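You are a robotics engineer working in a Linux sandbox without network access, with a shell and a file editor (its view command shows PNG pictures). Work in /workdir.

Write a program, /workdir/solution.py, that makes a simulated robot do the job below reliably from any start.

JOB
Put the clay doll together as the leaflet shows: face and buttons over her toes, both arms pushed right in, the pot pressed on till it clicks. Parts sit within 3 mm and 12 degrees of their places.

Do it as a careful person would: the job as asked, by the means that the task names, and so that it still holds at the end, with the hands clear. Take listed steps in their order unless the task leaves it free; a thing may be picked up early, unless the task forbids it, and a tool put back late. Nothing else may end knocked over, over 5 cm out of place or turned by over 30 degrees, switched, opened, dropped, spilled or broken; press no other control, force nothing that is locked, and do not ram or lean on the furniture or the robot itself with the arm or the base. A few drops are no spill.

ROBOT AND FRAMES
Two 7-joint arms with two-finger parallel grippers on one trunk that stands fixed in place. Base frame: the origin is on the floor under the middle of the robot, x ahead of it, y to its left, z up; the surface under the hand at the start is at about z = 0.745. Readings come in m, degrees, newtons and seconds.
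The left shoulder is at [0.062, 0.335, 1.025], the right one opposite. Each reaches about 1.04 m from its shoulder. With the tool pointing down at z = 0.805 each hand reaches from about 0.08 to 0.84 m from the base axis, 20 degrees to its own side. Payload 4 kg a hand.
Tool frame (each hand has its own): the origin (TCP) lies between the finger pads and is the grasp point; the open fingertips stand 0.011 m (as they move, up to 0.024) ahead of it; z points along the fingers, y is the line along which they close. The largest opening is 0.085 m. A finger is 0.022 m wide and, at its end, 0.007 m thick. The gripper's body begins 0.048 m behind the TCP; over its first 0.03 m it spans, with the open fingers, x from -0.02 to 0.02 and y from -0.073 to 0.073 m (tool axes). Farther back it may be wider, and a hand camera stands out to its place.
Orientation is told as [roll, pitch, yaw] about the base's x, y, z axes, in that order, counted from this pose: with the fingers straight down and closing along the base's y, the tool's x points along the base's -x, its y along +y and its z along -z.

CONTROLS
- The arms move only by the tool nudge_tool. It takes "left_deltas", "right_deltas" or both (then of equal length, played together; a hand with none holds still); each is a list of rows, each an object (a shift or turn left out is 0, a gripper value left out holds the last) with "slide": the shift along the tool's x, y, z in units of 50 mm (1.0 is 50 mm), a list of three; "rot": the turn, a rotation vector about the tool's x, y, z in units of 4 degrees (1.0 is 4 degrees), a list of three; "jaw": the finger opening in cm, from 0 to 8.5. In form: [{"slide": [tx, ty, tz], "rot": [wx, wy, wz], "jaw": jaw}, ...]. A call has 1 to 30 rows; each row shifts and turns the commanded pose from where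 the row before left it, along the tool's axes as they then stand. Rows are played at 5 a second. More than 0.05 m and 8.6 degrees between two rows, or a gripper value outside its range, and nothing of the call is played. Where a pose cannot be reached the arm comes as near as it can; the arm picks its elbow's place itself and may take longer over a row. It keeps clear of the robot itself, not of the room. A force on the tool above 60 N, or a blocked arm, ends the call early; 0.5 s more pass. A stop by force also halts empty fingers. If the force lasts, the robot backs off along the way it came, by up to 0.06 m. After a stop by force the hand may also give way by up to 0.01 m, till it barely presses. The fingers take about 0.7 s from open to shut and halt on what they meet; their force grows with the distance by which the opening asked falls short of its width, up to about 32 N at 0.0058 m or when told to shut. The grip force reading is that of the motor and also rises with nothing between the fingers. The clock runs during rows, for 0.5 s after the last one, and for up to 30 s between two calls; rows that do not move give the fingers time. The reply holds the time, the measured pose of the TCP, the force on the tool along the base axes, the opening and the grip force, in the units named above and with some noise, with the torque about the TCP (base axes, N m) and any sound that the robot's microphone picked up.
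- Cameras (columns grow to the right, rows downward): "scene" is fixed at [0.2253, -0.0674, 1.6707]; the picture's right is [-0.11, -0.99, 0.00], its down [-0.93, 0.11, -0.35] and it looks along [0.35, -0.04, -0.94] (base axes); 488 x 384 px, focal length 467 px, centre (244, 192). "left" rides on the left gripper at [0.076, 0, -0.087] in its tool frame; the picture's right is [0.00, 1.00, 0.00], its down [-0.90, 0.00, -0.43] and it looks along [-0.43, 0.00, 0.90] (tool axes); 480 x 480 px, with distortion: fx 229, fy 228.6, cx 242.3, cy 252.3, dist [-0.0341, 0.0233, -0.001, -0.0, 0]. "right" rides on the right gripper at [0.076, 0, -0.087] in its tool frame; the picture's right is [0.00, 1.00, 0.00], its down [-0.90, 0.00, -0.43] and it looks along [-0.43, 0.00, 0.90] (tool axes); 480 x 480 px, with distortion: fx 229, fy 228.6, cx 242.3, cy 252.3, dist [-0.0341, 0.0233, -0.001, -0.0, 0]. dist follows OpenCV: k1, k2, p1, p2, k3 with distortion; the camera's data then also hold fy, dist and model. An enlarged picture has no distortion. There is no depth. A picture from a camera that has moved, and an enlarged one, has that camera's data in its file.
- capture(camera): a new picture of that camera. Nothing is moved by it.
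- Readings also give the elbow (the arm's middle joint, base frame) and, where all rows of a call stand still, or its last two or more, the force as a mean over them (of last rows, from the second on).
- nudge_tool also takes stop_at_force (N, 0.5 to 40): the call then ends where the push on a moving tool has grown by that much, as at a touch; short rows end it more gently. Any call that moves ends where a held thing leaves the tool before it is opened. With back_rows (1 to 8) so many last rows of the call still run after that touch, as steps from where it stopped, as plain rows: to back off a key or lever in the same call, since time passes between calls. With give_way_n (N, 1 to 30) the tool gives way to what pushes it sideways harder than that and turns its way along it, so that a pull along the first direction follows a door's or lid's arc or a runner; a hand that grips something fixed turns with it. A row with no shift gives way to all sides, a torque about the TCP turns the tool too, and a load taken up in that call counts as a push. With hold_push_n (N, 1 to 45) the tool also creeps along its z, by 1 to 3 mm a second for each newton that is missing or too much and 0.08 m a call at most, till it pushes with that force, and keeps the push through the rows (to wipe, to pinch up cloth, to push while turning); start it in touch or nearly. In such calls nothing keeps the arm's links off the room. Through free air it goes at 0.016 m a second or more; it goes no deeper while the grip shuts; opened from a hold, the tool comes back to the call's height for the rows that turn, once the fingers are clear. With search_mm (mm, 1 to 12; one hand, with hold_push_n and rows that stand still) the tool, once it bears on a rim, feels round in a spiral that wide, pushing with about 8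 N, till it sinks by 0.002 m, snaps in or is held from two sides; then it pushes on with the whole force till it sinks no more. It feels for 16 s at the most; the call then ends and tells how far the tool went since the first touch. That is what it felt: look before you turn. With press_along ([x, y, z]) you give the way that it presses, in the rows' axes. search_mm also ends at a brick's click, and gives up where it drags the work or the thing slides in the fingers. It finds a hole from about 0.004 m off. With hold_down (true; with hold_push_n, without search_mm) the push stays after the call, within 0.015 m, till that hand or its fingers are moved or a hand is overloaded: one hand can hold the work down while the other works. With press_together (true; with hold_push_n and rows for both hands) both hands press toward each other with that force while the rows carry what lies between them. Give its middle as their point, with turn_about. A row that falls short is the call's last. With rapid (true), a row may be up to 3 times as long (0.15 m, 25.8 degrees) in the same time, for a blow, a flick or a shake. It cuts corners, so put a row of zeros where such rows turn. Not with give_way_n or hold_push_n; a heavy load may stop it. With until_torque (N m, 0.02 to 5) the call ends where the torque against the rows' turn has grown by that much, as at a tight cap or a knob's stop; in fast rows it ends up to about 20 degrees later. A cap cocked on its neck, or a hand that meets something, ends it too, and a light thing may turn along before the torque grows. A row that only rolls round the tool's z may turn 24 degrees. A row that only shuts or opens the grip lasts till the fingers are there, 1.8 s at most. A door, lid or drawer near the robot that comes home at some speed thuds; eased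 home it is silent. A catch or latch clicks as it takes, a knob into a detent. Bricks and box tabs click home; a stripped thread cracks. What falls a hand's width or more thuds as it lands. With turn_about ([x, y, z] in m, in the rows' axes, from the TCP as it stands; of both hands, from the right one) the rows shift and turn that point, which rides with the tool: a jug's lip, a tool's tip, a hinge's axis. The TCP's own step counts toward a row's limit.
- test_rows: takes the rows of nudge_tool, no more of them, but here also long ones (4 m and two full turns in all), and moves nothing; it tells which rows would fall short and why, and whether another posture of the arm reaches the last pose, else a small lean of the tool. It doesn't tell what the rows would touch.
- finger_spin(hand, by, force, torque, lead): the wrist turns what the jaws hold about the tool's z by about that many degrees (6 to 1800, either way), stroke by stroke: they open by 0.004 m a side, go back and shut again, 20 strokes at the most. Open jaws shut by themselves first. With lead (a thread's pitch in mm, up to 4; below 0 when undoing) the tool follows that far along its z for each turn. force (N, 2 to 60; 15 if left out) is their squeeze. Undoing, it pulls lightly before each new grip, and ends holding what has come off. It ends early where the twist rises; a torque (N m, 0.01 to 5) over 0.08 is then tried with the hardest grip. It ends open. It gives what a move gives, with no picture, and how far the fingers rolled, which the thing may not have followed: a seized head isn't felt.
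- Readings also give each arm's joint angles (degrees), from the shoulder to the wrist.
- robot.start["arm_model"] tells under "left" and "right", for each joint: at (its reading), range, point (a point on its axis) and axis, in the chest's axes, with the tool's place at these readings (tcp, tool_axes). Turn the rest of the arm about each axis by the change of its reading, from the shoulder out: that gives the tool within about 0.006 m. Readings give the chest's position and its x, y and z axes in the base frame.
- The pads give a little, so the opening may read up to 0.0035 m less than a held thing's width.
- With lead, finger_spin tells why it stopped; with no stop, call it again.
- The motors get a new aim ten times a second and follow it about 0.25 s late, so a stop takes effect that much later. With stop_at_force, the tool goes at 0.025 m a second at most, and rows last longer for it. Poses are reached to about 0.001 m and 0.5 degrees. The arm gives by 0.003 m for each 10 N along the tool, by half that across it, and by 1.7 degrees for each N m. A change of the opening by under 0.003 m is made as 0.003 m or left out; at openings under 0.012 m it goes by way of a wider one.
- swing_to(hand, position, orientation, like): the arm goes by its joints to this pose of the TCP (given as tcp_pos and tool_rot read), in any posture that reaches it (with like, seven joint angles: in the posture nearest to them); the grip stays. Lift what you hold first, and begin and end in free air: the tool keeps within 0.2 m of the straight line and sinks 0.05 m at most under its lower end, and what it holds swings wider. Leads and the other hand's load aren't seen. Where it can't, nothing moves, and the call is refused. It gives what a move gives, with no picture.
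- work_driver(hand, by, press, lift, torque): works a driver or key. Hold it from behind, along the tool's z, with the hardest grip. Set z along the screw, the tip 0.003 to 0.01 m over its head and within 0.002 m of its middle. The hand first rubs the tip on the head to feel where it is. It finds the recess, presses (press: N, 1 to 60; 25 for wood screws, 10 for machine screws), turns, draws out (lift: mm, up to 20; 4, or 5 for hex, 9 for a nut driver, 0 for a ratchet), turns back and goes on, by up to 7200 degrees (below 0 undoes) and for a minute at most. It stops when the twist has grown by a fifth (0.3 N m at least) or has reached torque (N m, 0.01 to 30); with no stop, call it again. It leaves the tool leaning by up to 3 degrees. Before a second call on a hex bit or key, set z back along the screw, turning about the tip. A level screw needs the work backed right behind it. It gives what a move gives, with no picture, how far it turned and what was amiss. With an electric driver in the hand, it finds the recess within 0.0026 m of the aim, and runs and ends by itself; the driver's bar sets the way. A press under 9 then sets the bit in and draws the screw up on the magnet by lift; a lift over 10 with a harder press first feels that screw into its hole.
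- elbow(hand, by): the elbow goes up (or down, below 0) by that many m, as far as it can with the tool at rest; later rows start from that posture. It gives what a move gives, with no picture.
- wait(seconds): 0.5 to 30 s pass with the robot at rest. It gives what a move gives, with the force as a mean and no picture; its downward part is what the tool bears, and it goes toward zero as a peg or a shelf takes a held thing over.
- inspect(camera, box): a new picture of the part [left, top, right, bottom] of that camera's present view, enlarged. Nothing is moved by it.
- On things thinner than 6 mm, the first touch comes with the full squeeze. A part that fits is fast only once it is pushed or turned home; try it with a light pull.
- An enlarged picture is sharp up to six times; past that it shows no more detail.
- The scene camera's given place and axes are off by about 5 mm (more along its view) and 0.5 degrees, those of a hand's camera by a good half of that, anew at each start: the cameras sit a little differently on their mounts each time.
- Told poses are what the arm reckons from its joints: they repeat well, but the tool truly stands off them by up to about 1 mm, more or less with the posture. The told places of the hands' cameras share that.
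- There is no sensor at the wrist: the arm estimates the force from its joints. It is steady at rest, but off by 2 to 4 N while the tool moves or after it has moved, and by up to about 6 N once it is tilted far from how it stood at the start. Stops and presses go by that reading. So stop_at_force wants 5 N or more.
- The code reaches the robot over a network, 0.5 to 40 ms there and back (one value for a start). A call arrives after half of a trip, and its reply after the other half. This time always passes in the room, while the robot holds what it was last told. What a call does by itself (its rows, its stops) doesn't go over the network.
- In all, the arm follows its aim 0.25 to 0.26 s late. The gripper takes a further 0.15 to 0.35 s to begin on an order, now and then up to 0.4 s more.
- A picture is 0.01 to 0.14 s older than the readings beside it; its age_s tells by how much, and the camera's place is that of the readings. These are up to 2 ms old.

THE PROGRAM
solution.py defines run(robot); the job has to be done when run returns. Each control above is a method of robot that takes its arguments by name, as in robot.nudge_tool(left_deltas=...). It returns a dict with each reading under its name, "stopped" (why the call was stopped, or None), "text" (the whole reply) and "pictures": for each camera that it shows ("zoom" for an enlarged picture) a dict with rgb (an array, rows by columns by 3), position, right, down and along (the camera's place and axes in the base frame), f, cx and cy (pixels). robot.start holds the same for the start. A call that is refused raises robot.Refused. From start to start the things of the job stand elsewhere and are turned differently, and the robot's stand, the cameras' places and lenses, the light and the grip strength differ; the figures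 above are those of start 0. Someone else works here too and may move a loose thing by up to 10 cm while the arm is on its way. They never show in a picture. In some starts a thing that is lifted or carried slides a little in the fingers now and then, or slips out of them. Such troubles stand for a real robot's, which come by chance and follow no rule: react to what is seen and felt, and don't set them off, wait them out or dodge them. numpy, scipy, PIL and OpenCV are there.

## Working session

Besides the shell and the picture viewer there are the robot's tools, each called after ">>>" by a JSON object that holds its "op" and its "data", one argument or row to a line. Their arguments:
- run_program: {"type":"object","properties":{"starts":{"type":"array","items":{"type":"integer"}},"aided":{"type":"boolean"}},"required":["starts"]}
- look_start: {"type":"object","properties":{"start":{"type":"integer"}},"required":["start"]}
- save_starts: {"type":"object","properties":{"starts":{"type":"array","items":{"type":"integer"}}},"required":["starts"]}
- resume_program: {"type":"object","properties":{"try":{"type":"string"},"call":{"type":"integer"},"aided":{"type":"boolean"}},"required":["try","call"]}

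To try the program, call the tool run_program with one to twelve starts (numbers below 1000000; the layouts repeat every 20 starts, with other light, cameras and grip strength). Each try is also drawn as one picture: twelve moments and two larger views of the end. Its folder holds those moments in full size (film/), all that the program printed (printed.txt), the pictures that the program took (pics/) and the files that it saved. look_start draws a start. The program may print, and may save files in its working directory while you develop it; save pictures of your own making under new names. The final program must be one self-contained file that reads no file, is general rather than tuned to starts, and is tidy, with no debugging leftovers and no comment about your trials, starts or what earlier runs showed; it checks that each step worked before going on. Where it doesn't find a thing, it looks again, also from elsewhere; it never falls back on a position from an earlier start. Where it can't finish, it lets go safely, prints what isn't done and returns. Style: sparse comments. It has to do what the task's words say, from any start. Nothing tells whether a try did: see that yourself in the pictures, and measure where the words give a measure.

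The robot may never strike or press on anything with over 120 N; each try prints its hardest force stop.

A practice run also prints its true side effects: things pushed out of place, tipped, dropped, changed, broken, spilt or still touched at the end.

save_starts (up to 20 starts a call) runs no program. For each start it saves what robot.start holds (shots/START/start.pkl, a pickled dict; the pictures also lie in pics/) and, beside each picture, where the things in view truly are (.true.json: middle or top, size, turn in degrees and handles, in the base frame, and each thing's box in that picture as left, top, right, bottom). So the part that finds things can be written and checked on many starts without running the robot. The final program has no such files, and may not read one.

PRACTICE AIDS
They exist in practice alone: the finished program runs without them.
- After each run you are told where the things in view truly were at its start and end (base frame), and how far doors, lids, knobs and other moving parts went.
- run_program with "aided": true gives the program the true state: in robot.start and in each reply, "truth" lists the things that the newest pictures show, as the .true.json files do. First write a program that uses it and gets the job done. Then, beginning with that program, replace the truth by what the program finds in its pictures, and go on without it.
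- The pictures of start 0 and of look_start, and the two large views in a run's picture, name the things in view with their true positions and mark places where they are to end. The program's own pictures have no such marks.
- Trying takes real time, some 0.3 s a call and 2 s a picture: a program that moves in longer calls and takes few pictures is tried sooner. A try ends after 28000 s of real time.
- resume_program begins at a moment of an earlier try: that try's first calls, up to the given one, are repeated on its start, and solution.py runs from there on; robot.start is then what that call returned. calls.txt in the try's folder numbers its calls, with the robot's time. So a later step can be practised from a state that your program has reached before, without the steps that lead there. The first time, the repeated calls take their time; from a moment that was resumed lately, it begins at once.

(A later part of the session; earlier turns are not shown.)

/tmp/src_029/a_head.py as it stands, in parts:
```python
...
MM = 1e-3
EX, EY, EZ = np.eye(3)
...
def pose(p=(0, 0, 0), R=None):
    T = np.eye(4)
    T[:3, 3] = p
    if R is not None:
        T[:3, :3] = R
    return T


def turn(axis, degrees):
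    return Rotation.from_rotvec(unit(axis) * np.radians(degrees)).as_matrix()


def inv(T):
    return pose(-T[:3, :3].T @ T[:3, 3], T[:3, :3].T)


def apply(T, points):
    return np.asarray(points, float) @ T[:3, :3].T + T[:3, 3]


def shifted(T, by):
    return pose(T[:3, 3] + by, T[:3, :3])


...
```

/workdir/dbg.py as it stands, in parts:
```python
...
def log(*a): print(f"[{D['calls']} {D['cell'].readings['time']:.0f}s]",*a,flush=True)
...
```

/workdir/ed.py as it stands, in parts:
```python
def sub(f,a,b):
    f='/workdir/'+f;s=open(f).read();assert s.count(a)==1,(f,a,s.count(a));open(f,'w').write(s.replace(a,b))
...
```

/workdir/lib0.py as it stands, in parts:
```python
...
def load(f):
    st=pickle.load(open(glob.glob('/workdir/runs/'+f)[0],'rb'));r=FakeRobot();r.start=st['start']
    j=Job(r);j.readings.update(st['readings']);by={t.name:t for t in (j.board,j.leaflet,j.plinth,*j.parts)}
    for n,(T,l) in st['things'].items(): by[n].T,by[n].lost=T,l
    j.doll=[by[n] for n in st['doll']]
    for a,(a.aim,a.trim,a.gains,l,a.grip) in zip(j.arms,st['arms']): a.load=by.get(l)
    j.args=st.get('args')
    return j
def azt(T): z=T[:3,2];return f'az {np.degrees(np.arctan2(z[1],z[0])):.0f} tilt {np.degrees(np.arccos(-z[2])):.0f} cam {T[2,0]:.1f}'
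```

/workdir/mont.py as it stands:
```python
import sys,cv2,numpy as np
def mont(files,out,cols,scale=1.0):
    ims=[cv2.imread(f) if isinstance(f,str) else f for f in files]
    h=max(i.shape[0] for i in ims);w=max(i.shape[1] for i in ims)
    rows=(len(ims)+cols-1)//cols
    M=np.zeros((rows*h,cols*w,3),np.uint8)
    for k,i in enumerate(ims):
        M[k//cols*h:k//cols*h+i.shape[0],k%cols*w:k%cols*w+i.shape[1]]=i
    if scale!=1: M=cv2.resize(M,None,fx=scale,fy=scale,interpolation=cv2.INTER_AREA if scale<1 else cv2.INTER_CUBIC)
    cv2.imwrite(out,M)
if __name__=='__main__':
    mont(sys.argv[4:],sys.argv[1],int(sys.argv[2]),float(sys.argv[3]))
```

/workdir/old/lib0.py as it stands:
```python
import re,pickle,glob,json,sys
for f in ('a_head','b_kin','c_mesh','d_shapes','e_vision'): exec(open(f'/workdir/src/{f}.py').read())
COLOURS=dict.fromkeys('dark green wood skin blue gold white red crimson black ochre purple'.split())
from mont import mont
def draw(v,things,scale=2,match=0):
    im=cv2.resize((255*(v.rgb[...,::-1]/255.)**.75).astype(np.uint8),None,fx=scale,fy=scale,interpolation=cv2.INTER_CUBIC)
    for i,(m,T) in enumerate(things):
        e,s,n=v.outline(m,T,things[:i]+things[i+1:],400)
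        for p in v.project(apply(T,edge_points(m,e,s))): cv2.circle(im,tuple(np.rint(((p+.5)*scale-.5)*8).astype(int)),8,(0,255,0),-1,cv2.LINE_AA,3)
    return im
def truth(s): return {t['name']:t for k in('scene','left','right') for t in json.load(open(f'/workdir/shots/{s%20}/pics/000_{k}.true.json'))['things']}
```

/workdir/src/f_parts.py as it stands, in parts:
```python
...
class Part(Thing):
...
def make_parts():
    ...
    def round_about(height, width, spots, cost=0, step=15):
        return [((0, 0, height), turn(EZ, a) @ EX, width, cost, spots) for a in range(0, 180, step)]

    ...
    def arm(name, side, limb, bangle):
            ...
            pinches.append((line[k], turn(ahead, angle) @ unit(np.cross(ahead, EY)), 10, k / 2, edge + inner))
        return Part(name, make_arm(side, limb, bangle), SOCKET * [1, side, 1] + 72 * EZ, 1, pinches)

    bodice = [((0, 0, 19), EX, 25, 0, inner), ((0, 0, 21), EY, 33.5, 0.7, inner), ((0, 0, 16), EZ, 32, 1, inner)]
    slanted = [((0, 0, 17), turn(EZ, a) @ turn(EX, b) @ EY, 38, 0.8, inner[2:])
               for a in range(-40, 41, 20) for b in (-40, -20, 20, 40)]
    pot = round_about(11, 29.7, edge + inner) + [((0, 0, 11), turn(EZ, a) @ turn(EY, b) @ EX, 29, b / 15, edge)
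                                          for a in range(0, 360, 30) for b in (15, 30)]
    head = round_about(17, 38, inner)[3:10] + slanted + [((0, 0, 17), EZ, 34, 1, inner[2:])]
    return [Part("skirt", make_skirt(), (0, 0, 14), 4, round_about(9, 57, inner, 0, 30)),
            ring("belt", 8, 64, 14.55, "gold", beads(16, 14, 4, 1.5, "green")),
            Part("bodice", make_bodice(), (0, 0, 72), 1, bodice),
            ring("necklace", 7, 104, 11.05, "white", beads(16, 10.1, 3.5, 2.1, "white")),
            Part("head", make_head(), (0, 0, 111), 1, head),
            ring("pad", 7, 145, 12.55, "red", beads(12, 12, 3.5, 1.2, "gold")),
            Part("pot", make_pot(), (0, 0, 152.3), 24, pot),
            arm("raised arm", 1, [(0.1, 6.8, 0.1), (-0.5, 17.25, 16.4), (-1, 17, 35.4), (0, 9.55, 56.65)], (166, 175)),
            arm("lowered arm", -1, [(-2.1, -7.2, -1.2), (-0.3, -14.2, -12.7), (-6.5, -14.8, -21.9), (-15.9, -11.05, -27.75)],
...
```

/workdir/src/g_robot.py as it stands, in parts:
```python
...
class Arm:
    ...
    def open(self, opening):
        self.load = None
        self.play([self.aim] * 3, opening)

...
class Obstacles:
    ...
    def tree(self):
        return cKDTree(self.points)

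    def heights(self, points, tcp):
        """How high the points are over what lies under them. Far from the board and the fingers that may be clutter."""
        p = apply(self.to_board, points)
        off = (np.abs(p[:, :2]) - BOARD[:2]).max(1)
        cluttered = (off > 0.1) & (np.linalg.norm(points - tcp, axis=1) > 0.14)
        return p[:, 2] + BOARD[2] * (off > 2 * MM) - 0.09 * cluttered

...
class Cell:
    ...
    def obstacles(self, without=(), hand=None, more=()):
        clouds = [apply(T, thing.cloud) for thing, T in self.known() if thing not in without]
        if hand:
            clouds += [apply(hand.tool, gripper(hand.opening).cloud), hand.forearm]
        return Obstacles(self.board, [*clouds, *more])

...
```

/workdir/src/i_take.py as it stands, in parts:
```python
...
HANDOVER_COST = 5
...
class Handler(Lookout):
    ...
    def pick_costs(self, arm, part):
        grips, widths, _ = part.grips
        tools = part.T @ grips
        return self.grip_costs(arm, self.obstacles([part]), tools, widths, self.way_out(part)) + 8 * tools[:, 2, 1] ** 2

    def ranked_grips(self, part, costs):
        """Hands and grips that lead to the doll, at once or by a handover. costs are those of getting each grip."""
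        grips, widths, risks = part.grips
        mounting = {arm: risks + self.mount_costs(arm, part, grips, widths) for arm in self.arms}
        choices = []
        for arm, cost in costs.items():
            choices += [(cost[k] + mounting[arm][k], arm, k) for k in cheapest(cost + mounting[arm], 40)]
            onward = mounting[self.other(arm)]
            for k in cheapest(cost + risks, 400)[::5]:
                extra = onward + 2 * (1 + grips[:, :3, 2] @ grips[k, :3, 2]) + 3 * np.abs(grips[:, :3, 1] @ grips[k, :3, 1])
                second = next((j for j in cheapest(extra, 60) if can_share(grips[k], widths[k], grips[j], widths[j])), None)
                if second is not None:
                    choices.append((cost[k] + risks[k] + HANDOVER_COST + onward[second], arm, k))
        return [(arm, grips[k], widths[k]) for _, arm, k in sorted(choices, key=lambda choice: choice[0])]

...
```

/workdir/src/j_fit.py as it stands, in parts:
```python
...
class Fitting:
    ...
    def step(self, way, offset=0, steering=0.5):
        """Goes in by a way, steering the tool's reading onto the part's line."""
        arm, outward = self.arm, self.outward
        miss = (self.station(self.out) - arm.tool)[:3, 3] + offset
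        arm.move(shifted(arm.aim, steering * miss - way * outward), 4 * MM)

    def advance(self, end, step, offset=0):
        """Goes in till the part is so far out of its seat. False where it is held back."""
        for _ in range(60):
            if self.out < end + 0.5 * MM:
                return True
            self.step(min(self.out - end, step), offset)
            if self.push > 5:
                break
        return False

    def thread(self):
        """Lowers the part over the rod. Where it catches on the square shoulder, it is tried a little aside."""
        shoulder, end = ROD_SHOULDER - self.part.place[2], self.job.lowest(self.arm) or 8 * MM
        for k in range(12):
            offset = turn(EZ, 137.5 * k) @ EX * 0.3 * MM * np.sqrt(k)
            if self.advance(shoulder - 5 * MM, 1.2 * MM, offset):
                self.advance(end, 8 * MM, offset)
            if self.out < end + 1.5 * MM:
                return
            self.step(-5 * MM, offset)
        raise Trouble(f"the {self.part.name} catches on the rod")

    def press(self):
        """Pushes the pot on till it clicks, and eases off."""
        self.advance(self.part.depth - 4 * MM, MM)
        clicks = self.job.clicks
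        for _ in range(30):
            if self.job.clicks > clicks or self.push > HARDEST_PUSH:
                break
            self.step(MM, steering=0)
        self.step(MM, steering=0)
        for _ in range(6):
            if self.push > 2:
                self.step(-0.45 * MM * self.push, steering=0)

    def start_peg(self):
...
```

```bash
cd /workdir && cat src/b_kin.py && ls runs/031_start34/*.pkl && ./tb 031_start34 14 3 1 && grep -n TROUBLE runs/031_start34/log.txt | cut -c1-150
```

```text
# ---------------------------------------------------------------- kinematics

EASY_POSTURES = np.radians([[-5, 40, -18, 90, 0, 65, roll] for roll in (-100, 10, 110)])


class Chain:
    """One arm's kinematics, for many postures (radians) at a time. Elbow and wrist stay bent, and to one side."""

    def __init__(self, model, chest):
        self.home = np.radians(model["at"])
        self.low, self.high = np.radians(np.array(model["range"]) + [8, -8]).T
        self.low[[3, 5]] = np.radians([30, 12])
        self.points = apply(chest, model["point"])
        self.axes = unit(np.array(model["axis"]) @ chest[:3, :3].T)
        self.tool = chest @ pose(model["tcp"], Rotation.from_matrix(np.array(model["tool_axes"]).T).as_matrix())
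        self.skew = np.cross(np.eye(3)[None], self.axes[:, None])
        self.side = np.sign(self.points[0, 1])

    def forward(self, q):
        """Tool axes, tool place, and each joint's place and axis."""
        d = (np.atleast_2d(q) - self.home)[:, :, None, None]
        steps = np.eye(3) + np.sin(d) * self.skew + (1 - np.cos(d)) * (self.skew @ self.skew)
        R, p = np.tile(np.eye(3), (len(d), 1, 1)), np.zeros((len(d), 3))
        points, axes = [], []
        for j in range(7):
            points.append(R @ self.points[j] + p)
            axes.append(R @ self.axes[j])
            R = R @ steps[:, j]
            p = points[-1] - R @ self.points[j]
        return R @ self.tool[:3, :3], R @ self.tool[:3, 3] + p, np.stack(points, 1), np.stack(axes, 1)

    def solve(self, goals, seeds):
        """For each goal a posture near its seed, and whether that reaches it."""
        q, busy = np.array(seeds, float), np.arange(len(seeds))
        for _ in range(22):
            R, p, points, axes = self.forward(q[busy])
            miss = np.hstack([goals[busy, :3, 3] - p, 0.3 * rotvec(goals[busy, :3, :3] @ R.transpose(0, 2, 1))])
            Jt = np.concatenate([np.cross(axes, p[:, None] - points), 0.3 * axes], 2)
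            at_end = (q[busy] <= self.low) | (q[busy] >= self.high)
            eager = Jt * np.where(at_end, 0.01, [1, 1, 1, 1, 3, 3, 3])[..., None]
            dq = (eager @ np.linalg.solve(Jt.transpose(0, 2, 1) @ eager + 2e-4 * np.eye(6), miss[..., None]))[..., 0]
            dq *= np.minimum(1, 0.5 / (np.abs(dq).max(1, keepdims=True) + 1e-9))
            q[busy] = np.clip(q[busy] + dq, self.low, self.high)
            busy = busy[np.linalg.norm(miss, axis=1) > 5e-4]
            if not len(busy):
                break
        return q, ~np.isin(np.arange(len(q)), busy)

    def strain(self, q):
        """Low for postures with the elbow up, the wrist clear of the trunk and all joints far from their ends."""
        joints = self.forward(q)[2]
        elbow, wrist = joints[:, 3], joints[:, 5]
        margins = np.degrees(np.minimum(q - self.low, self.high - q))
        return ((np.maximum(0, [30, 30, 30, 15, 40, 20, 40] - margins) ** 2).sum(1) / 400
                + 60 * np.maximum(0, self.points[1, 2] + 0.15 - elbow[:, 2]) ** 2
                + 60 * np.maximum(0, 0.2 - self.side * elbow[:, 1]) ** 2
                + 40 * np.maximum(0, -self.side * wrist[:, 1]) ** 2
                + 400 * np.maximum(0, 0.27 - wrist[:, 0]) ** 2)

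    def postures(self, goals):
        """The easiest posture for each goal, and its strain; that is infinite where the goal is out of reach."""
        n, m = len(goals), len(EASY_POSTURES)
        q, reached = self.solve(np.repeat(goals, m, 0), np.tile(EASY_POSTURES, (n, 1)))
        strain = np.where(reached, self.strain(q), np.inf).reshape(n, m)
        return q.reshape(n, m, 7)[np.arange(n), strain.argmin(1)], strain.min(1)

    def sweep(self, first, last):
        """The tool's poses while the joints go evenly from one posture to another."""
        R, p, _, _ = self.forward(np.linspace(first, last, int(np.abs(last - first).sum() / 0.04) + 2))
        poses = [pose(p[0], R[0])]
        for T in map(pose, p, R):
            distance, angle = gap(poses[-1], T)
            if distance > 0.02 or angle > 5:
                poses.append(T)
        return poses[1:]
runs/031_start34/state_178.pkl
runs/031_start34/state_260.pkl
runs/031_start34/state_275.pkl
runs/031_start34/state_375.pkl
runs/031_start34/state_442.pkl
runs/031_start34/state_510.pkl
runs/031_start34/state_573.pkl
runs/031_start34/state_582.pkl
runs/031_start34/state_596.pkl
runs/031_start34/state_597.pkl
runs/031_start34/state_86.pkl
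[163 219s] out 6.5 push 18.8 miss [0.3 0.6 -0.] 0.4 F [-2.2 4. 19.4] 
[164 220s] out 6.6 push 11.3 miss [0.2 0.6 -0.] 0.2 F [1. 3.2 11.9] 
[165 221s] out 6.5 push 20.2 miss [0.3 0.6 -0.] 0.4 F [-1.8 5.1 20.8] 
[166 222s] out 6.6 push 12.9 miss [0.2 0.6 -0.] 0.2 F [0.4 3.6 13.5] 
[167 222s] out 6.5 push 20.3 miss [0.3 0.6 -0.] 0.4 F [-1.9 5. 20.9] 
[168 223s] out 6.5 push 14.5 miss [0.2 0.6 -0.] 0.2 F [0.5 4.7 15.1] 
[169 224s] out 6.4 push 22.3 miss [0.3 0.5 -0.] 0.4 F [-3.6 7.3 22.9] 
[170 225s] out 6.4 push 15.1 miss [0.3 0.6 -0.] 0.3 F [-1.2 5.9 15.7] 
[171 226s] out 6.4 push 21.8 miss [0.3 0.5 -0.] 0.4 F [-1.7 6.1 22.4] 
[172 227s] out 6.5 push 15.8 miss [0.2 0.5 -0.] 0.2 F [1.1 5.6 16.4] 
[173 228s] out 6.3 push 23.8 miss [0.3 0.5 -0.] 0.4 F [-3.3 8.2 24.4] 
[174 229s] out 6.4 push 16.6 miss [0.3 0.5 -0.] 0.2 F [-0.1 7.7 17.2] 
[175 230s] out 6.3 push 23.8 miss [0.3 0.4 -0.] 0.3 F [-2.6 8.9 24.4] 
[176 231s] out 6.4 push 16.3 miss [0.3 0.4 -0.] 0.3 F [-0.8 6.7 16.9] 
[178 240s] TROUBLE in carry_out : the skirt catches on the rod
[180 247s] travel right [450. -270. 1040.] az 75 tilt 20 cam 0.3 [-40. 13. -41. 100. -12. 65. 80.] [8. -1. 10. 0. -3. 1. 3.] [0.]
[182 255s] travel left [450. 270. 1040.] az -75 tilt 20 cam 0.3 [-21. 11. -18. 100. -18. 68. 85.] [-11. 1. -14. 0. 3. -1. -3.] [0.]
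[184 256s] present 0.84 0.87 skirt [455.02 252.82 1024.73] [68.18 -0.6 -164.71] d[-0. -1.76 -5.97] yaw 197.0 tilt 68
114:[178 240s] TROUBLE in carry_out : the skirt catches on the rod
183:[260 340s] TROUBLE in carry_out : the skirt catches on the rod
194:[275 376s] TROUBLE in grasp : the skirt isn't where it was
412:[582 824s] TROUBLE in grasp : the head isn't where it was
428:[596 856s] TROUBLE in put_on : there is no way to take the head
431:[597 868s] TROUBLE in put_on : there is no way to take the head
433:[597 868s] TROUBLE in put_on : there is no way to take the head
435:[597 868s] TROUBLE in put_on : there is no way to take the head
437:[597 868s] TROUBLE in put_on : there is no way to take the head
439:[597 868s] TROUBLE in put_on : there is no way to take the head
441:[597 868s] TROUBLE in put_on : there is no way to take the head
443:[597 868s] TROUBLE in put_on : there is no way to take the head
445:[597 868s] TROUBLE in put_on : there is no way to take the head
```

```bash
cd /workdir && ./lg 031_start34 582 597 travel; ls runs/031_start34/d059*; ./py mont.py /tmp/a.png 1 1 runs/031_start34/d0596*head*.jpg
```

```text
[582 824s] TROUBLE in grasp : the head isn't where it was
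Trying again: the head isn't where it was.
[586 836s] present 0.88 0.88 plinth [627.51 60.76 751.64] [-0.01 0. 2.09] d[4.51 -1.23 -3.36] yaw 2.0 tilt 0
[587 836s] ABSENT 0.15 0.02 head [627.52 61.02 863.08] [0.32 -0.07 1.57] d[-11.64 192.05 108.09] yaw 246.0 tilt 0
[587 836s] ABSENT 0.19 0.02 head [627.52 60.84 905.47] [0.17 -0.04 2.11] d[-11.64 191.97 150.48] yaw 246.0 tilt 0
[587 836s] SEAT head False [42.84 0.05 0.18]
[587 836s] >>> FIND
[591 843s] sightings head [[657.5 -132.5 765.]
[596 856s] present 0.77 0.67 head [645.07 -126.96 754.9] [0.21 0.19 -114.82] d[-1.05 -0.39 -0.11] yaw 246.0 tilt 0
[596 856s] TROUBLE in put_on : there is no way to take the head
Trying again: there is no way to take the head.
[597 868s] TROUBLE in put_on : there is no way to take the head
Trying again: there is no way to take the head.
[597 868s] TROUBLE in put_on : there is no way to take the head
Trying again: there is no way to take the head.
[597 868s] TROUBLE in put_on : there is no way to take the head
Trying again: there is no way to take the head.
[597 868s] TROUBLE in put_on : there is no way to take the head
Trying again: there is no way to take the head.
[597 868s] TROUBLE in put_on : there is no way to take the head
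Trying again: there is no way to take the head.
[597 868s] TROUBLE in put_on : there is no way to take the head
Trying again: there is no way to take the head.
[597 868s] TROUBLE in put_on : there is no way to take the head
Trying again: there is no way to take the head.
[597 868s] TROUBLE in put_on : there is no way to take the head
Not done: head, pad, pot, raised arm, lowered arm (there is no way to take the head).
runs/031_start34/d0591_104_over.jpg
runs/031_start34/d0596_105_head.jpg
```

View /tmp/a.png

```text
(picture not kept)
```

```bash
cd /workdir && cat ed.py && grep -c SAVED runs/03[01]_start*/log.txt && grep SAVED runs/031_start3/log.txt && cat > t.py <<'EOF'
exec(open('lib0.py').read())
import re
for d in sorted(glob.glob('runs/0[23]*_start*')):
    try: L=open(d+'/log.txt').read()
    except: continue
    m=re.findall(r"TROUBLE in \w+ : (the [\w ]+ isn't where it was)",L)
    if m: print(d,m[:4])
EOF
./py t.py
```

```text
def sub(f,a,b):
    f='/workdir/'+f;s=open(f).read();assert s.count(a)==1,(f,a,s.count(a));open(f,'w').write(s.replace(a,b))
def cut(f,a,b,new):
    f='/workdir/'+f;s=open(f).read();i=s.index(a);j=s.index(b,i) if b else len(s);open(f,'w').write(s[:i]+new+s[j:])
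runs/030_start10/log.txt:0
runs/030_start16/log.txt:10
runs/030_start17/log.txt:10
runs/030_start20/log.txt:10
runs/030_start25/log.txt:10
runs/030_start29/log.txt:10
runs/030_start3/log.txt:0
runs/030_start31/log.txt:10
runs/030_start32/log.txt:0
runs/030_start33/log.txt:10
runs/030_start38/log.txt:10
runs/030_start7/log.txt:0
runs/031_start10/log.txt:10
runs/031_start22/log.txt:10
runs/031_start3/log.txt:10
runs/031_start32/log.txt:10
runs/031_start34/log.txt:5
runs/031_start7/log.txt:10
[100 164s] === SAVED survey
[170 254s] === SAVED skirt
[236 344s] === SAVED belt
[299 428s] === SAVED bodice
[364 519s] === SAVED necklace
[427 610s] === SAVED head
[483 695s] === SAVED pad
[543 790s] === SAVED pot
[640 939s] === SAVED raised arm
[728 1063s] === SAVED lowered arm
runs/021_start2 ["the doll isn't where it was", "the doll isn't where it was", "the doll isn't where it was"]
runs/021_start4 ["the doll isn't where it was", "the doll isn't where it was", "the doll isn't where it was", "the doll isn't where it was"]
runs/029_start1 ["the pot isn't where it was"]
runs/029_start16 ["the doll isn't where it was", "the doll isn't where it was", "the doll isn't where it was", "the doll isn't where it was"]
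runs/030_start16 ["the pot isn't where it was"]
runs/030_start31 ["the head isn't where it was"]
runs/030_start38 ["the pot isn't where it was"]
runs/031_start32 ["the raised arm isn't where it was"]
runs/031_start34 ["the skirt isn't where it was", "the head isn't where it was"]
```

```bash
cd /workdir && python3 - <<'EOF'
from ed import *
sub('src/f_parts.py','''    head = round_about(17, 38, inner)[3:10] + slanted + [((0, 0, 17), EZ, 34, 1, inner[2:])]
''','''    bun = [((22, 0, 14), turn(EX, a) @ EY, 14.7, 2, edge) for a in range(0, 180, 30)]
    head = round_about(17, 38, inner)[3:10] + slanted + bun + [((0, 0, 17), EZ, 34, 1, inner[2:]),
                                                             ((4.9, 0, 15.5), EX, 48, 2, inner)]
''')
EOF
cat > mc.py <<'EOF'
exec(open('lib0.py').read())
name,before,n,tilted=sys.argv[1],sys.argv[2],int(sys.argv[3]),int(sys.argv[4])
rng=np.random.default_rng(1)
S=[]
for d in sorted(glob.glob('runs/03[01]_start*')):
    m=re.search(r"\[(\d+) \d+s\] === SAVED "+before,open(d+'/log.txt').read())
    if m: S.append(d[5:]+f'/state_{m[1]}.pkl')
bad=0;J={};tot=0
for k in range(n):
    f=S[k%len(S)];j=J.get(f) or J.setdefault(f,load(f));p=next(q for q in j.parts if q.name==name)
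    if not hasattr(p,'T0'): p.T0=p.T
    ob=j.obstacles([p])
    while 1:
        R=turn(EZ,rng.uniform(0,360))@(p.T0[:3,:3] if tilted else np.eye(3))
        p.T=pose(p.T0[:3,3]+np.r_[rng.uniform(-.1,.1,2),0],R);p.T=shifted(p.T,-ob.heights(p.points,p.centre).min()*EZ)
        d=ob.tree.query(p.points)[0].min()
        if 3*MM<d<25*MM and apply(inv(j.leaflet.T),p.centre)[0]<0: break
    t=time.time();c={a:j.pick_costs(a,p) for a in j.arms};nf=[np.isfinite(x).sum() for x in c.values()]
    ch=j.ranked_grips(p,c) if sum(nf)<40 else [1]
    if not ch or sum(nf)<40: print(f,apply(inv(j.board.T),p.centre)*1000,f'gap {d*1000:.0f}',nf,len(ch),f'{time.time()-t:.0f}s',flush=True)
    bad+=not ch
print(name,bad,'of',n)
EOF
(./py mc.py head necklace 60 0 > /tmp/h.txt 2>&1 & ./py mc.py pot pad 40 0 > /tmp/p.txt 2>&1; wait); cat /tmp/h.txt /tmp/p.txt
```

```text
Still running in the background as job /tmp/bash_jobs.1000/c92eb1b31f43 (pid 27967).
```

```bash
cat /tmp/h.txt /tmp/p.txt; ps aux | grep mc.py | head
```

```text
030_start31/state_515.pkl [ 60.68 -23.96  12.5 ] gap 9 [np.int64(0), np.int64(37)] 37 11s
pot 0 of 40
agent    28094  0.0  0.0   4320  2664 ?        S    13:34   0:00 grep mc.py
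```

```bash
cd /workdir && kill -- -$(cat /tmp/bash_jobs.1000/c92eb1b31f43/pid); sed -i 's/    while 1:/    for _ in range(200):/' mc.py && (timeout 500 ./py mc.py head necklace 60 0 > /tmp/h.txt 2>&1 & timeout 500 ./py mc.py head necklace 60 1 > /tmp/p.txt 2>&1; wait); cat /tmp/h.txt /tmp/p.txt | sed 's/np.int64//g'
cat > t.py <<'EOF'
exec(open('lib0.py').read())
j=load('031_start34/state_596.pkl');p=j.parts[4]
c={a:j.pick_costs(a,p) for a in j.arms};print([np.isfinite(x).sum() for x in c.values()])
for a,g,w in j.ranked_grips(p,c)[:6]: print(a.name,azt(p.T@g),w,g[:3,1],apply(inv(g),p.mesh.centre)*1000)
EOF
./py t.py
```

```text
030_start25/state_340.pkl [55.1  36.48 17.  ] gap 8 [(19), (8)] 9 7s
031_start3/state_364.pkl [  57.69 -158.49   17.  ] gap 8 [(7), (18)] 12 6s
031_start7/state_344.pkl [  80.58 -205.04   17.  ] gap 4 [(0), (21)] 21 6s
head 0 of 60
030_start38/state_345.pkl [ 47.37 -56.53  16.81] gap 10 [(2), (2)] 2 6s
031_start3/state_364.pkl [  90.85 -198.2    17.5 ] gap 10 [(0), (19)] 19 6s
031_start3/state_364.pkl [  61.87 -157.33   17.5 ] gap 8 [(4), (13)] 15 6s
031_start7/state_344.pkl [  83.06 -177.86   18.65] gap 5 [(0), (12)] 0 5s
030_start25/state_340.pkl [144.76   3.98   7.26] gap 16 [(1), (33)] 11 6s
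head 1 of 60
[np.int64(34), np.int64(34)]
right az -24 tilt 24 cam 0.4 0.048 [1. 0. 0.] [ 0.61 -0.05 10.01]
right az -24 tilt 24 cam 0.4 0.048 [1. 0. 0.] [ 6.11 -0.05 14.51]
right az -25 tilt 36 cam 0.6 0.048 [1. 0. 0.] [ 0.88 -0.05 10.16]
right az -24 tilt 12 cam 0.2 0.048 [1. 0. 0.] [ 5.81 -0.05 14.41]
right az -25 tilt 36 cam 0.6 0.048 [1. 0. 0.] [ 6.38 -0.05 14.66]
right az -24 tilt 24 cam 0.4 0.048 [1. 0. 0.] [-4.89 -0.05 14.51]
```

```bash
cd /workdir && python3 - <<'EOF'
from ed import *
sub('src/i_take.py','''                if second is not None:
                    choices.append((cost[k] + risks[k] + HANDOVER_COST + onward[second], arm, k))
''','''                choices.append((cost[k] + risks[k] + HANDOVER_COST + (100 if second is None else onward[second]), arm, k))
''')
sub('src/i_take.py','''"""Hands and grips that lead to the doll, at once or by a handover. costs are those of getting each grip."""''',
'''"""Hands and grips, first those that lead to the doll at once or by a handover. costs are those of getting them."""''')
sub('src/j_fit.py','''            if self.push > 5:
                break
        return False
''','''            if self.push > 5:
                break
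        self.ease_off()
        return False

    def ease_off(self):
        self.step((self.arm.aim - self.arm.tool)[:3, 3] @ self.outward, steering=0)
''')
sub('src/j_fit.py','''            if self.out < end + 1.5 * MM:
                return
            self.step(-5 * MM, offset)''','''            if self.out < end + (1.5 + k) * MM:
                return
            self.step(-3 * MM, offset)''')
sub('src/j_fit.py','''        for _ in range(6):
            if self.push > 2:
                self.step(-0.45 * MM * self.push, steering=0)
''','''        self.ease_off()
''')
EOF
grep SAVED runs/031_start32/log.txt | tail -4; grep -n "TROUBLE\|HAND_OVER" runs/031_start32/log.txt | cut -c1-120;  ./tb 031_start32 46 1 1 travel
```

```text
[454 635s] === SAVED pad
[518 730s] === SAVED pot
[746 1137s] === SAVED raised arm
[836 1269s] === SAVED lowered arm
387:[596 852s] TROUBLE in carry_out : the raised arm's peg won't go in
392:[604 868s] >>> HAND_OVER
398:[613 895s] TROUBLE in grasp : the raised arm isn't where it was
409:[627 924s] TROUBLE in carry_out : the raised arm has turned in the fingers
414:[632 938s] >>> HAND_OVER
427:[658 996s] >>> HAND_OVER
[511 721s] out 0.8 push 3.4 miss [0.2 -0.1 -0.] 0.4 F [-1.1 0.9 2.4] 
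[512 722s] out 0.8 push 0.4 miss [0.2 -0.1 -0.] 0.3 F [-0.7 1. -0.6] 
[517 730s] present 0.78 0.95 plinth [577.03 -83.9 754.86] [-0.03 0.02 0.57] d[-0.94 -1.86 -0.14] yaw 1.0 tilt 0
[518 730s] present 0.90 0.57 pot [577.01 -83.8 907.11] [0.15 0.39 0.61] d[-0.9 -1.83 -0.39] yaw 16.0 tilt 0
[518 730s] SEAT pot True [-0.05 0.08 0.41]
[518 730s] === SAVED pot
[518 730s] GRASP raised arm left az -93 tilt 42 axis [-1. 0.05 -0.] centre in tool [25.32 0.01 0.47]
[523 761s] present 0.75 0.56 raised arm [627.67 -271.73 802.38] [-1.9 -0. -0.06] d[-0.33 -0.73 -0.76] yaw 0.0 tilt 2
[525 763s] present 0.78 0.57 raised arm [627.84 -271.88 802.52] [-1.9 -0.01 -0.06] d[-0.16 -0.87 -0.62] yaw 0.0 tilt 2
[528 767s] shut 0.0136 [0.2 -0.1 -4.3]
[529 768s] l move 1 [629. -246.1 813.8] off [-0.25 0.74 -0.5] 0.3 F [0.6 -0.2 -5.1] w 0.0136
[530 768s] l move 1 [629.2 -244.7 813.8] off [-0.09 0.27 -0.43] 0.4 F [0.4 -0.3 -5.2] w 0.0136
[531 769s] l move 1 [629.1 -242.5 814.] off [-0.21 0.59 -0.15] 0.4 F [0.2 -0.6 -4.6] w 0.0136
[532 770s] l move 1 [629. -241.2 813.8] off [-0.31 0.02 -0.33] 0.4 F [0.2 -1. -4.7] w 0.0136
[535 772s] l move 1 [628.6 -235.3 813.6] off [-0.73 0.29 -0.51] 0.2 F [0.6 -0.2 -5.2] w 0.0136
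[536 773s] l move 1 [629.1 -233.2 814.] off [-0.27 0.52 -0.03] 0.2 F [0.6 -0.1 -5.2] w 0.0136
[537 774s] l move 1 [629.7 -231. 813.6] off [0.29 0.84 -0.35] 0.2 F [0.8 -0.1 -5.8] w 0.0136
[539 774s] present 0.85 0.74 raised arm [627.95 -256.18 802.54] [1.38 0.13 0.37] d[-0.02 -0.72 -0.25] yaw 0.0 tilt 1
[544 790s] present 0.85 0.92 plinth [576.83 -81.97 754.33] [-0.03 0.02 0.97] d[-1.14 0.07 -0.67] yaw 1.0 tilt 0
[550 794s] present 0.68 0.75 raised arm [583.65 10.3 846.5] [1.21 6.38 6.31] d[0.05 -0.86 -1.47] yaw -1.0 tilt 7
[550 794s] present 0.68 0.77 raised arm [584.18 10.2 846.25] [1.08 5.83 6.56] d[0.28 -0.92 -1.71] yaw -1.0 tilt 7
[550 794s] REL [7.79 75.89 -1.64] [1.19 5.02 5.93] doll 0.7 d[-0.87 -0.66 -0.35] yaw 1.0 tilt 0
[555 800s] present 0.66 0.71 raised arm [576.52 -52. 849.04] [-0.17 0.97 0.57] d[0.92 -0.8 -0.9] yaw -7.0 tilt 2
[555 800s] present 0.71 0.71 raised arm [576.95 -52.1 849.26] [-0.36 0.55 0.51] d[1.15 -0.81 -0.7] yaw -7.0 tilt 2
[555 800s] REL [-0.24 13.62 1.01] [-0.22 -0.16 -0.16] doll 0.6 d[-0.84 -0.63 -0.27] yaw 1.0 tilt 0
[559 804s] present 0.69 0.68 raised arm [577.38 -52.16 848.27] [-0.24 0.31 0.48] d[1.47 -0.93 -0.68] yaw -7.0 tilt 2
[559 804s] present 0.70 0.69 raised arm [577.41 -52.37 848.04] [-0.44 0.32 0.35] d[1.52 -1.05 -0.93] yaw -7.0 tilt 2
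[559 804s] REL [0.07 13.53 -0.01] [-0.34 -0.33 -0.27] doll 0.7 d[-0.78 -0.83 -0.45] yaw 1.0 tilt 0
[563 810s] out 12.7 push -0.5 miss [-0.3 -0. -0.7] 0.3 F [-0.3 0.4 -3.1] t0 rel [-2. 36. 33.] H [0.4 0. -1.4] tilt 3 yaw -8 w 13.6 by 0
[564 810s] out 12.4 push -0.8 miss [0.5 0. 0.3] 0.3 F [-0.5 0.1 -3.4] t0 rel [-2. 35. 33.] H [0.4 0. -1.4] tilt 2 yaw -8 w 13.6 by 0
[565 811s] out 10.9 push -0.9 miss [-0.1 -0. 0.4] 0.3 F [-0.2 0. -3.1] t0 rel [-2. 34. 33.] H [0.4 0. -1.4] tilt 3 yaw -8 w 13.6 by 0
[566 812s] out 10.1 push -1.0 miss [-0.2 -0. 0.3] 0.3 F [-0.1 -0.1 -3.4] t0 rel [-2. 33. 33.] H [0.4 -0.1 -1.4] tilt 3 yaw -8 w 13.6 by 0
[567 812s] out 9.2 push -0.6 miss [-0.1 -0. -0.8] 0.3 F [0.2 0.3 -3.4] t0 rel [-2. 33. 32.] H [0.4 0. -1.4] tilt 3 yaw -8 w 13.6 by -1
[568 813s] out 8.3 push -0.3 miss [0.3 0. 0.1] 0.3 F [-0.3 0.6 -3.9] t1 rel [-2. 32. 33.] H [0.4 0. -1.3] tilt 3 yaw -7 w 13.6 by -1
[579 834s] braced 0.0236 [-1.4 -0.3 1.6] [-0.7 -0.2 -3.5]
[580 834s] present 0.76 0.64 raised arm [577.98 -57.35 849.47] [-0.67 0.32 1.08] d[1.01 -0.91 0.47] yaw -7.0 tilt 3
[581 835s] gain -0.0 push 2.4 [-0. -0.1 -0.3] [-0.1 -0.1 0.1] 13.6 23.6 t0 y0 [-2. 33. 33.] t3 y-7
[582 836s] gain 0.1 push 4.0 [0.2 -0.3 -0.2] [0.1 -0.2 0.1] 13.6 23.6 t0 y0 [-1. 33. 33.] t3 y-7
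[583 836s] gain 0.0 push 5.8 [0.2 -0. -0.3] [0.2 0. -0.] 13.6 23.6 t0 y0 [-2. 32. 33.] t3 y-7
[584 837s] gain -0.1 push 8.5 [0.8 -0.3 -0.2] [0.8 -0.4 0.1] 13.6 23.6 t0 y0 [-2. 33. 33.] t3 y-7
[585 839s] gain 0.3 push 10.3~ [0.9 -0.3 -0.6] [0.9 -0. 0.1] 13.2 23.6 t0 y0 [-1. 33. 33.] t5 y-8
[586 840s] gain 0.6 push 11.5~ [0.3 -0.4 -0.4] [0.8 0.3 0.1] 13.6 23.6 t0 y0 [-1. 33. 33.] t5 y-9
[587 842s] gain 0.8 push 12.7~ [-0.1 -0.8 -0.1] [0.9 0.1 0.1] 13.6 23.6 t0 y0 [-1. 32. 33.] t5 y-9
[588 844s] gain 0.9 push 13.4~ [-0.1 -0.7 -0.] [1.2 0.3 0.1] 13.6 23.6 t0 y-1 [-2. 32. 33.] t5 y-8
[589 846s] gain 1.2 push 14.4~ [0. -0.9 -0.1] [1.2 0.3 0.] 13.6 23.6 t0 y-1 [-1. 32. 33.] t5 y-9
[593 848s] present 0.69 0.58 raised arm [582.04 -56.78 850.41] [0.52 -0.76 6.51] d[4.01 0.01 0.54] yaw -10.0 tilt 5
[596 852s] TROUBLE in carry_out : the raised arm's peg won't go in
[604 868s] present 0.76 0.57 raised arm [464.88 256.31 1023.58] [22.03 -4.45 30.01] d[4.28 2.36 0.89] yaw 13.0 tilt 22
```

```bash
cd /workdir && ls runs/031_start32/d05[3-9]* && python3 -c "
import cv2,glob,numpy as np
a=cv2.imread(glob.glob('runs/031_start32/d0539*')[0]);b=cv2.imread(glob.glob('runs/031_start32/d0550*rel*')[0]);c=cv2.imread(glob.glob('runs/031_start32/d0559*rel*')[0]);d=cv2.imread(glob.glob('runs/031_start32/d0593*')[0])
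cv2.imwrite('/tmp/a.png',np.vstack([np.hstack([a,b[:,-960:]]),np.hstack([d,c[:,-960:]])]))"
```

```text
runs/031_start32/d0539_103_raised_arm.jpg
runs/031_start32/d0544_104_plinth.jpg
runs/031_start32/d0550_105_raised_arm.jpg
runs/031_start32/d0550_106_raised_arm.jpg
runs/031_start32/d0550_107_rel.jpg
runs/031_start32/d0555_108_raised_arm.jpg
runs/031_start32/d0555_109_raised_arm.jpg
runs/031_start32/d0555_110_rel.jpg
runs/031_start32/d0559_111_raised_arm.jpg
runs/031_start32/d0559_112_raised_arm.jpg
runs/031_start32/d0559_113_rel.jpg
runs/031_start32/d0580_114_raised_arm.jpg
runs/031_start32/d0593_115_raised_arm.jpg
```

View /tmp/a.png

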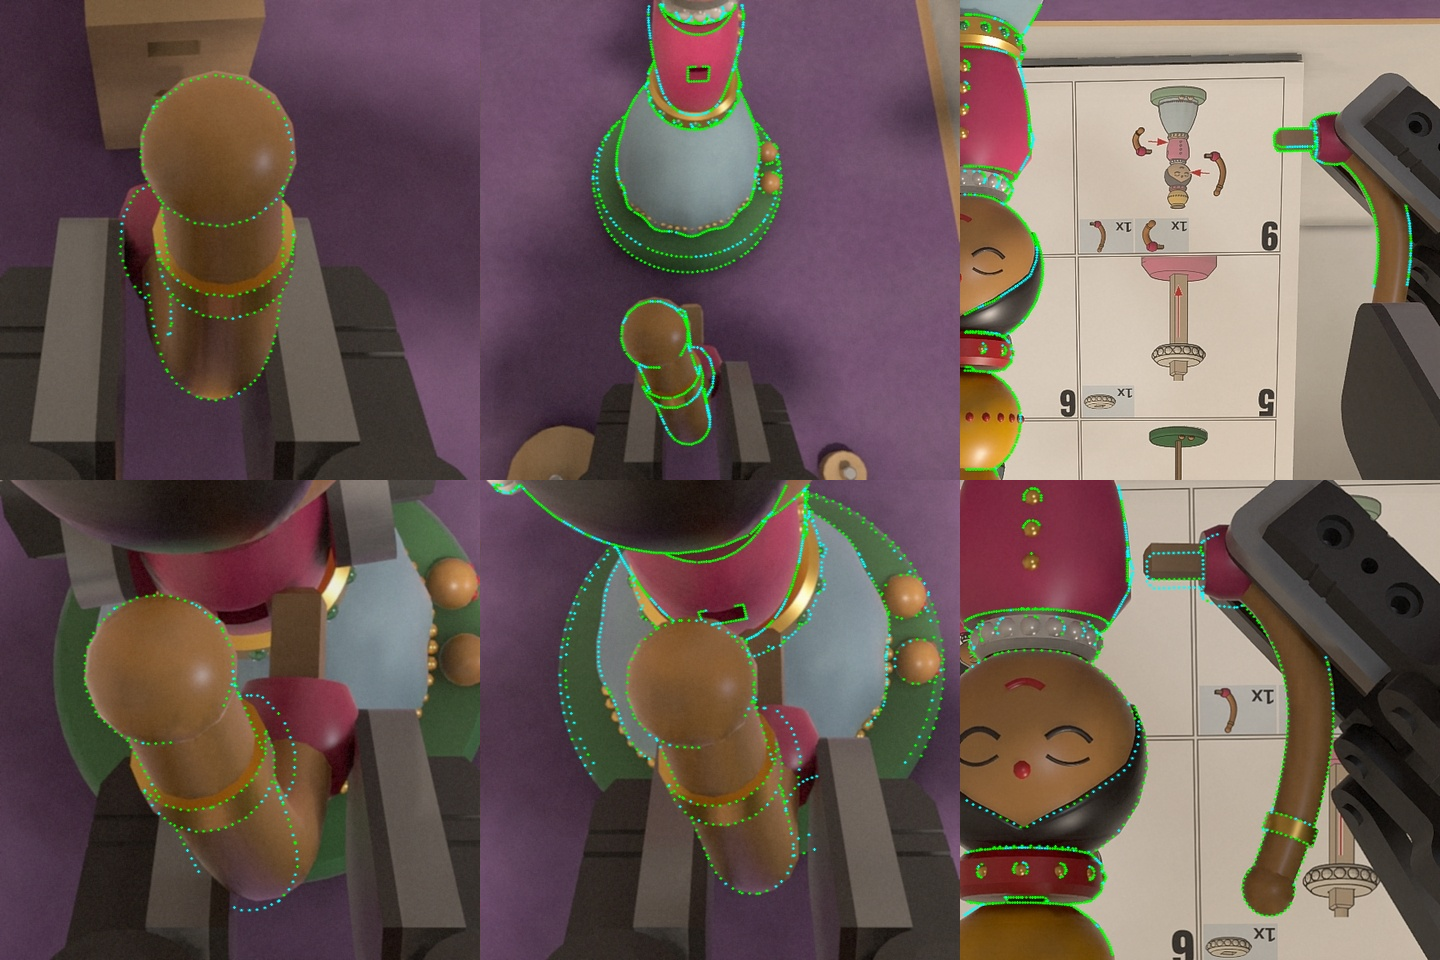

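```bash
cd /workdir && ls runs/031_start32/pics | wc -l; ls runs/031_start32/pics | sed -n '300,304p'; sed -n '548,551p' runs/031_start32/calls.txt | cut -c1-200; cat runs/031_start32/pics/$(ls runs/031_start32/pics | grep json | sed -n 150p) | head -c 600; cat src/c_mesh.py | sed -n 1,90p
```

```text
430
605_zoom.png
608_zoom.json
608_zoom.png
609_zoom.json
609_zoom.png
548 793.9 s inspect
549 794.6 s inspect
550 794.6 s inspect
551 798.0 s nudge_tool
{"position": [0.353, -0.0654, 0.9296], "right": [0.0028, 1.0, -0.0041], "down": [0.3359, 0.003, 0.9419], "along": [0.9419, -0.004, -0.3358], "f": 1299.2, "cx": 167.3, "cy": 75.7, "age_s": 0.032}
# ---------------------------------------------------------------- shapes

# Each colour: two ends in the plane of (red - green, green - blue) / mean, a width, and a range of brightness.
COLOURS = {
    "purple": ((0.23, -0.41), (0.31, -0.41), 0.06, (-1, 2)),
    "green": ((-0.25, 0.25), (-0.62, 0.6), 0.1, (-1, 2)),
    "blue": ((-0.25, -0.07), (-0.19, -0.16), 0.055, (-1, 2)),
    "wood": ((0.2, 0.28), (0.28, 0.35), 0.06, (-1, 2)),
    "skin": ((0.32, 0.43), (0.52, 0.48), 0.075, (-1, 2)),
    "ochre": ((0.48, 0.72), (0.52, 1.1), 0.11, (-1, 2)),
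    "gold": ((-0.15, 0.2), (0.33, 0.65), 0.1, (0.2, 2)),
    "white": ((-0.05, 0.07), (0.03, 0.02), 0.06, (0.35, 2)),
    "crimson": ((0.8, -0.22), (1.3, -0.4), 0.1, (-1, 2)),
    "red": ((1.25, -0.02), (1.85, -0.04), 0.08, (-1, 2)),
    "black": ((0, 0.06), (0.12, -0.04), 0.09, (-1, 0.3)),
    "dark": ((0, 0), (1, 0), 2, (-1, 0.45)),
}
PURPLE = np.array([96, 72, 112])


class Mesh:
    """Coloured quads, built from grids of points in mm."""

    def __init__(self, *pieces):
        vertices, quads, colours, count = [], [], [], 0
        for grid, colour in pieces:
            index = count + np.arange(grid[..., 0].size).reshape(grid.shape[:2])
            nxt = np.roll(index, -1, 1)
            quads.append(np.stack([index[:-1], nxt[:-1], nxt[1:], index[1:]], -1).reshape(-1, 4))
            rows = [colour] * (len(grid) - 1) if isinstance(colour, str) else colour
            colours.append(np.repeat([list(COLOURS).index(c) for c in rows], grid.shape[1]))
            vertices.append(grid.reshape(-1, 3) * MM)
            count += index.size
        self.vertices, self.quads, self.colours = np.vstack(vertices), np.vstack(quads), np.concatenate(colours)
        corners = self.vertices[self.quads]
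        cross = np.cross(corners[:, 2] - corners[:, 0], corners[:, 3] - corners[:, 1])
        self.areas, self.normals, self.middles = np.linalg.norm(cross, axis=1) / 2, unit(cross), corners.mean(1)
        self.centre = (self.vertices.min(0) + self.vertices.max(0)) / 2
        self.radius = np.linalg.norm(self.vertices - self.centre, axis=1).max()

        sides = np.stack([self.quads, np.roll(self.quads, -1, 1)], -1).reshape(-1, 2)
        keys = sides.min(1) * count + sides.max(1)
        first = np.unique(keys, return_index=True)[1]
        last = len(keys) - 1 - np.unique(keys[::-1], return_index=True)[1]
        self.edges, self.flanks = sides[first], np.stack([first, last], 1) // 4
        a, b = self.flanks.T
        self.sharp = (a == b) | ((self.normals[a] * self.normals[b]).sum(1) < 0.6) | (self.colours[a] != self.colours[b])

    def scatter(self, count):
        """Points spread over the surface, and the quads they lie on."""
        rng = np.random.default_rng(0)
        faces = np.searchsorted(np.cumsum(self.areas), (np.arange(count) + 0.5) / count * self.areas.sum())
        u, v = rng.random((2, count, 1))
        c = self.vertices[self.quads[faces]]
        return (c[:, 0] * (1 - u) + c[:, 1] * u) * (1 - v) + (c[:, 3] * (1 - u) + c[:, 2] * u) * v, faces

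    def cloud(self, spacing):
        points = np.vstack([self.vertices, self.scatter(int(4 * self.areas.sum() / spacing ** 2))[0]])
        return points[np.unique(np.floor(points / spacing) @ [1, 1e3, 1e6], return_index=True)[1]]

    @cached_property
    def looks(self):
        """Surface points about the centre, their colours, directions to look from, and the area each shows to each."""
        points, faces = self.scatter(700)
        sides = directions(120)
        shown = np.maximum(0, sides @ self.normals[faces].T) * self.areas.sum() / len(points)
        for row, side in zip(shown, sides):
            row[row > 0] *= ~self.hides(self.centre + 0.2 * side, points[row > 0], 0.1 * MM)
        outer = shown.any(0)
        return points[outer] - self.centre, self.colours[faces[outer]], sides, shown[:, outer]

    def hides(self, eye, points, slack=0.5 * MM):
        """Which of the points this mesh hides from the eye."""
        rays = points - eye
        hidden = np.linalg.norm(np.cross(unit(rays), self.centre - eye), axis=1) < self.radius
        if hidden.any():
            quads = self.quads[((eye - self.middles) * self.normals).sum(1) > 0]
            corners = self.vertices[np.vstack([quads[:, :3], quads[:, [0, 2, 3]]])] - eye
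            duals = np.cross(corners[:, [1, 2, 0]], corners[:, [2, 0, 1]])
            volumes = (duals[:, 0] * corners[:, 0]).sum(1)
            real = np.abs(volumes) > 1e-13
            duals = (duals[real] / volumes[real, None, None]).astype(np.float32)
            a, b, c = (rays[hidden].astype(np.float32) @ m for m in duals.transpose(1, 2, 0))
            limit = 1 + slack / np.linalg.norm(rays[hidden], axis=1, keepdims=True)
            hidden[hidden] = ((a > 0) & (b > 0) & (c > 0) & (a + b + c > limit)).any(1)
        return hidden


def directions(count):
```

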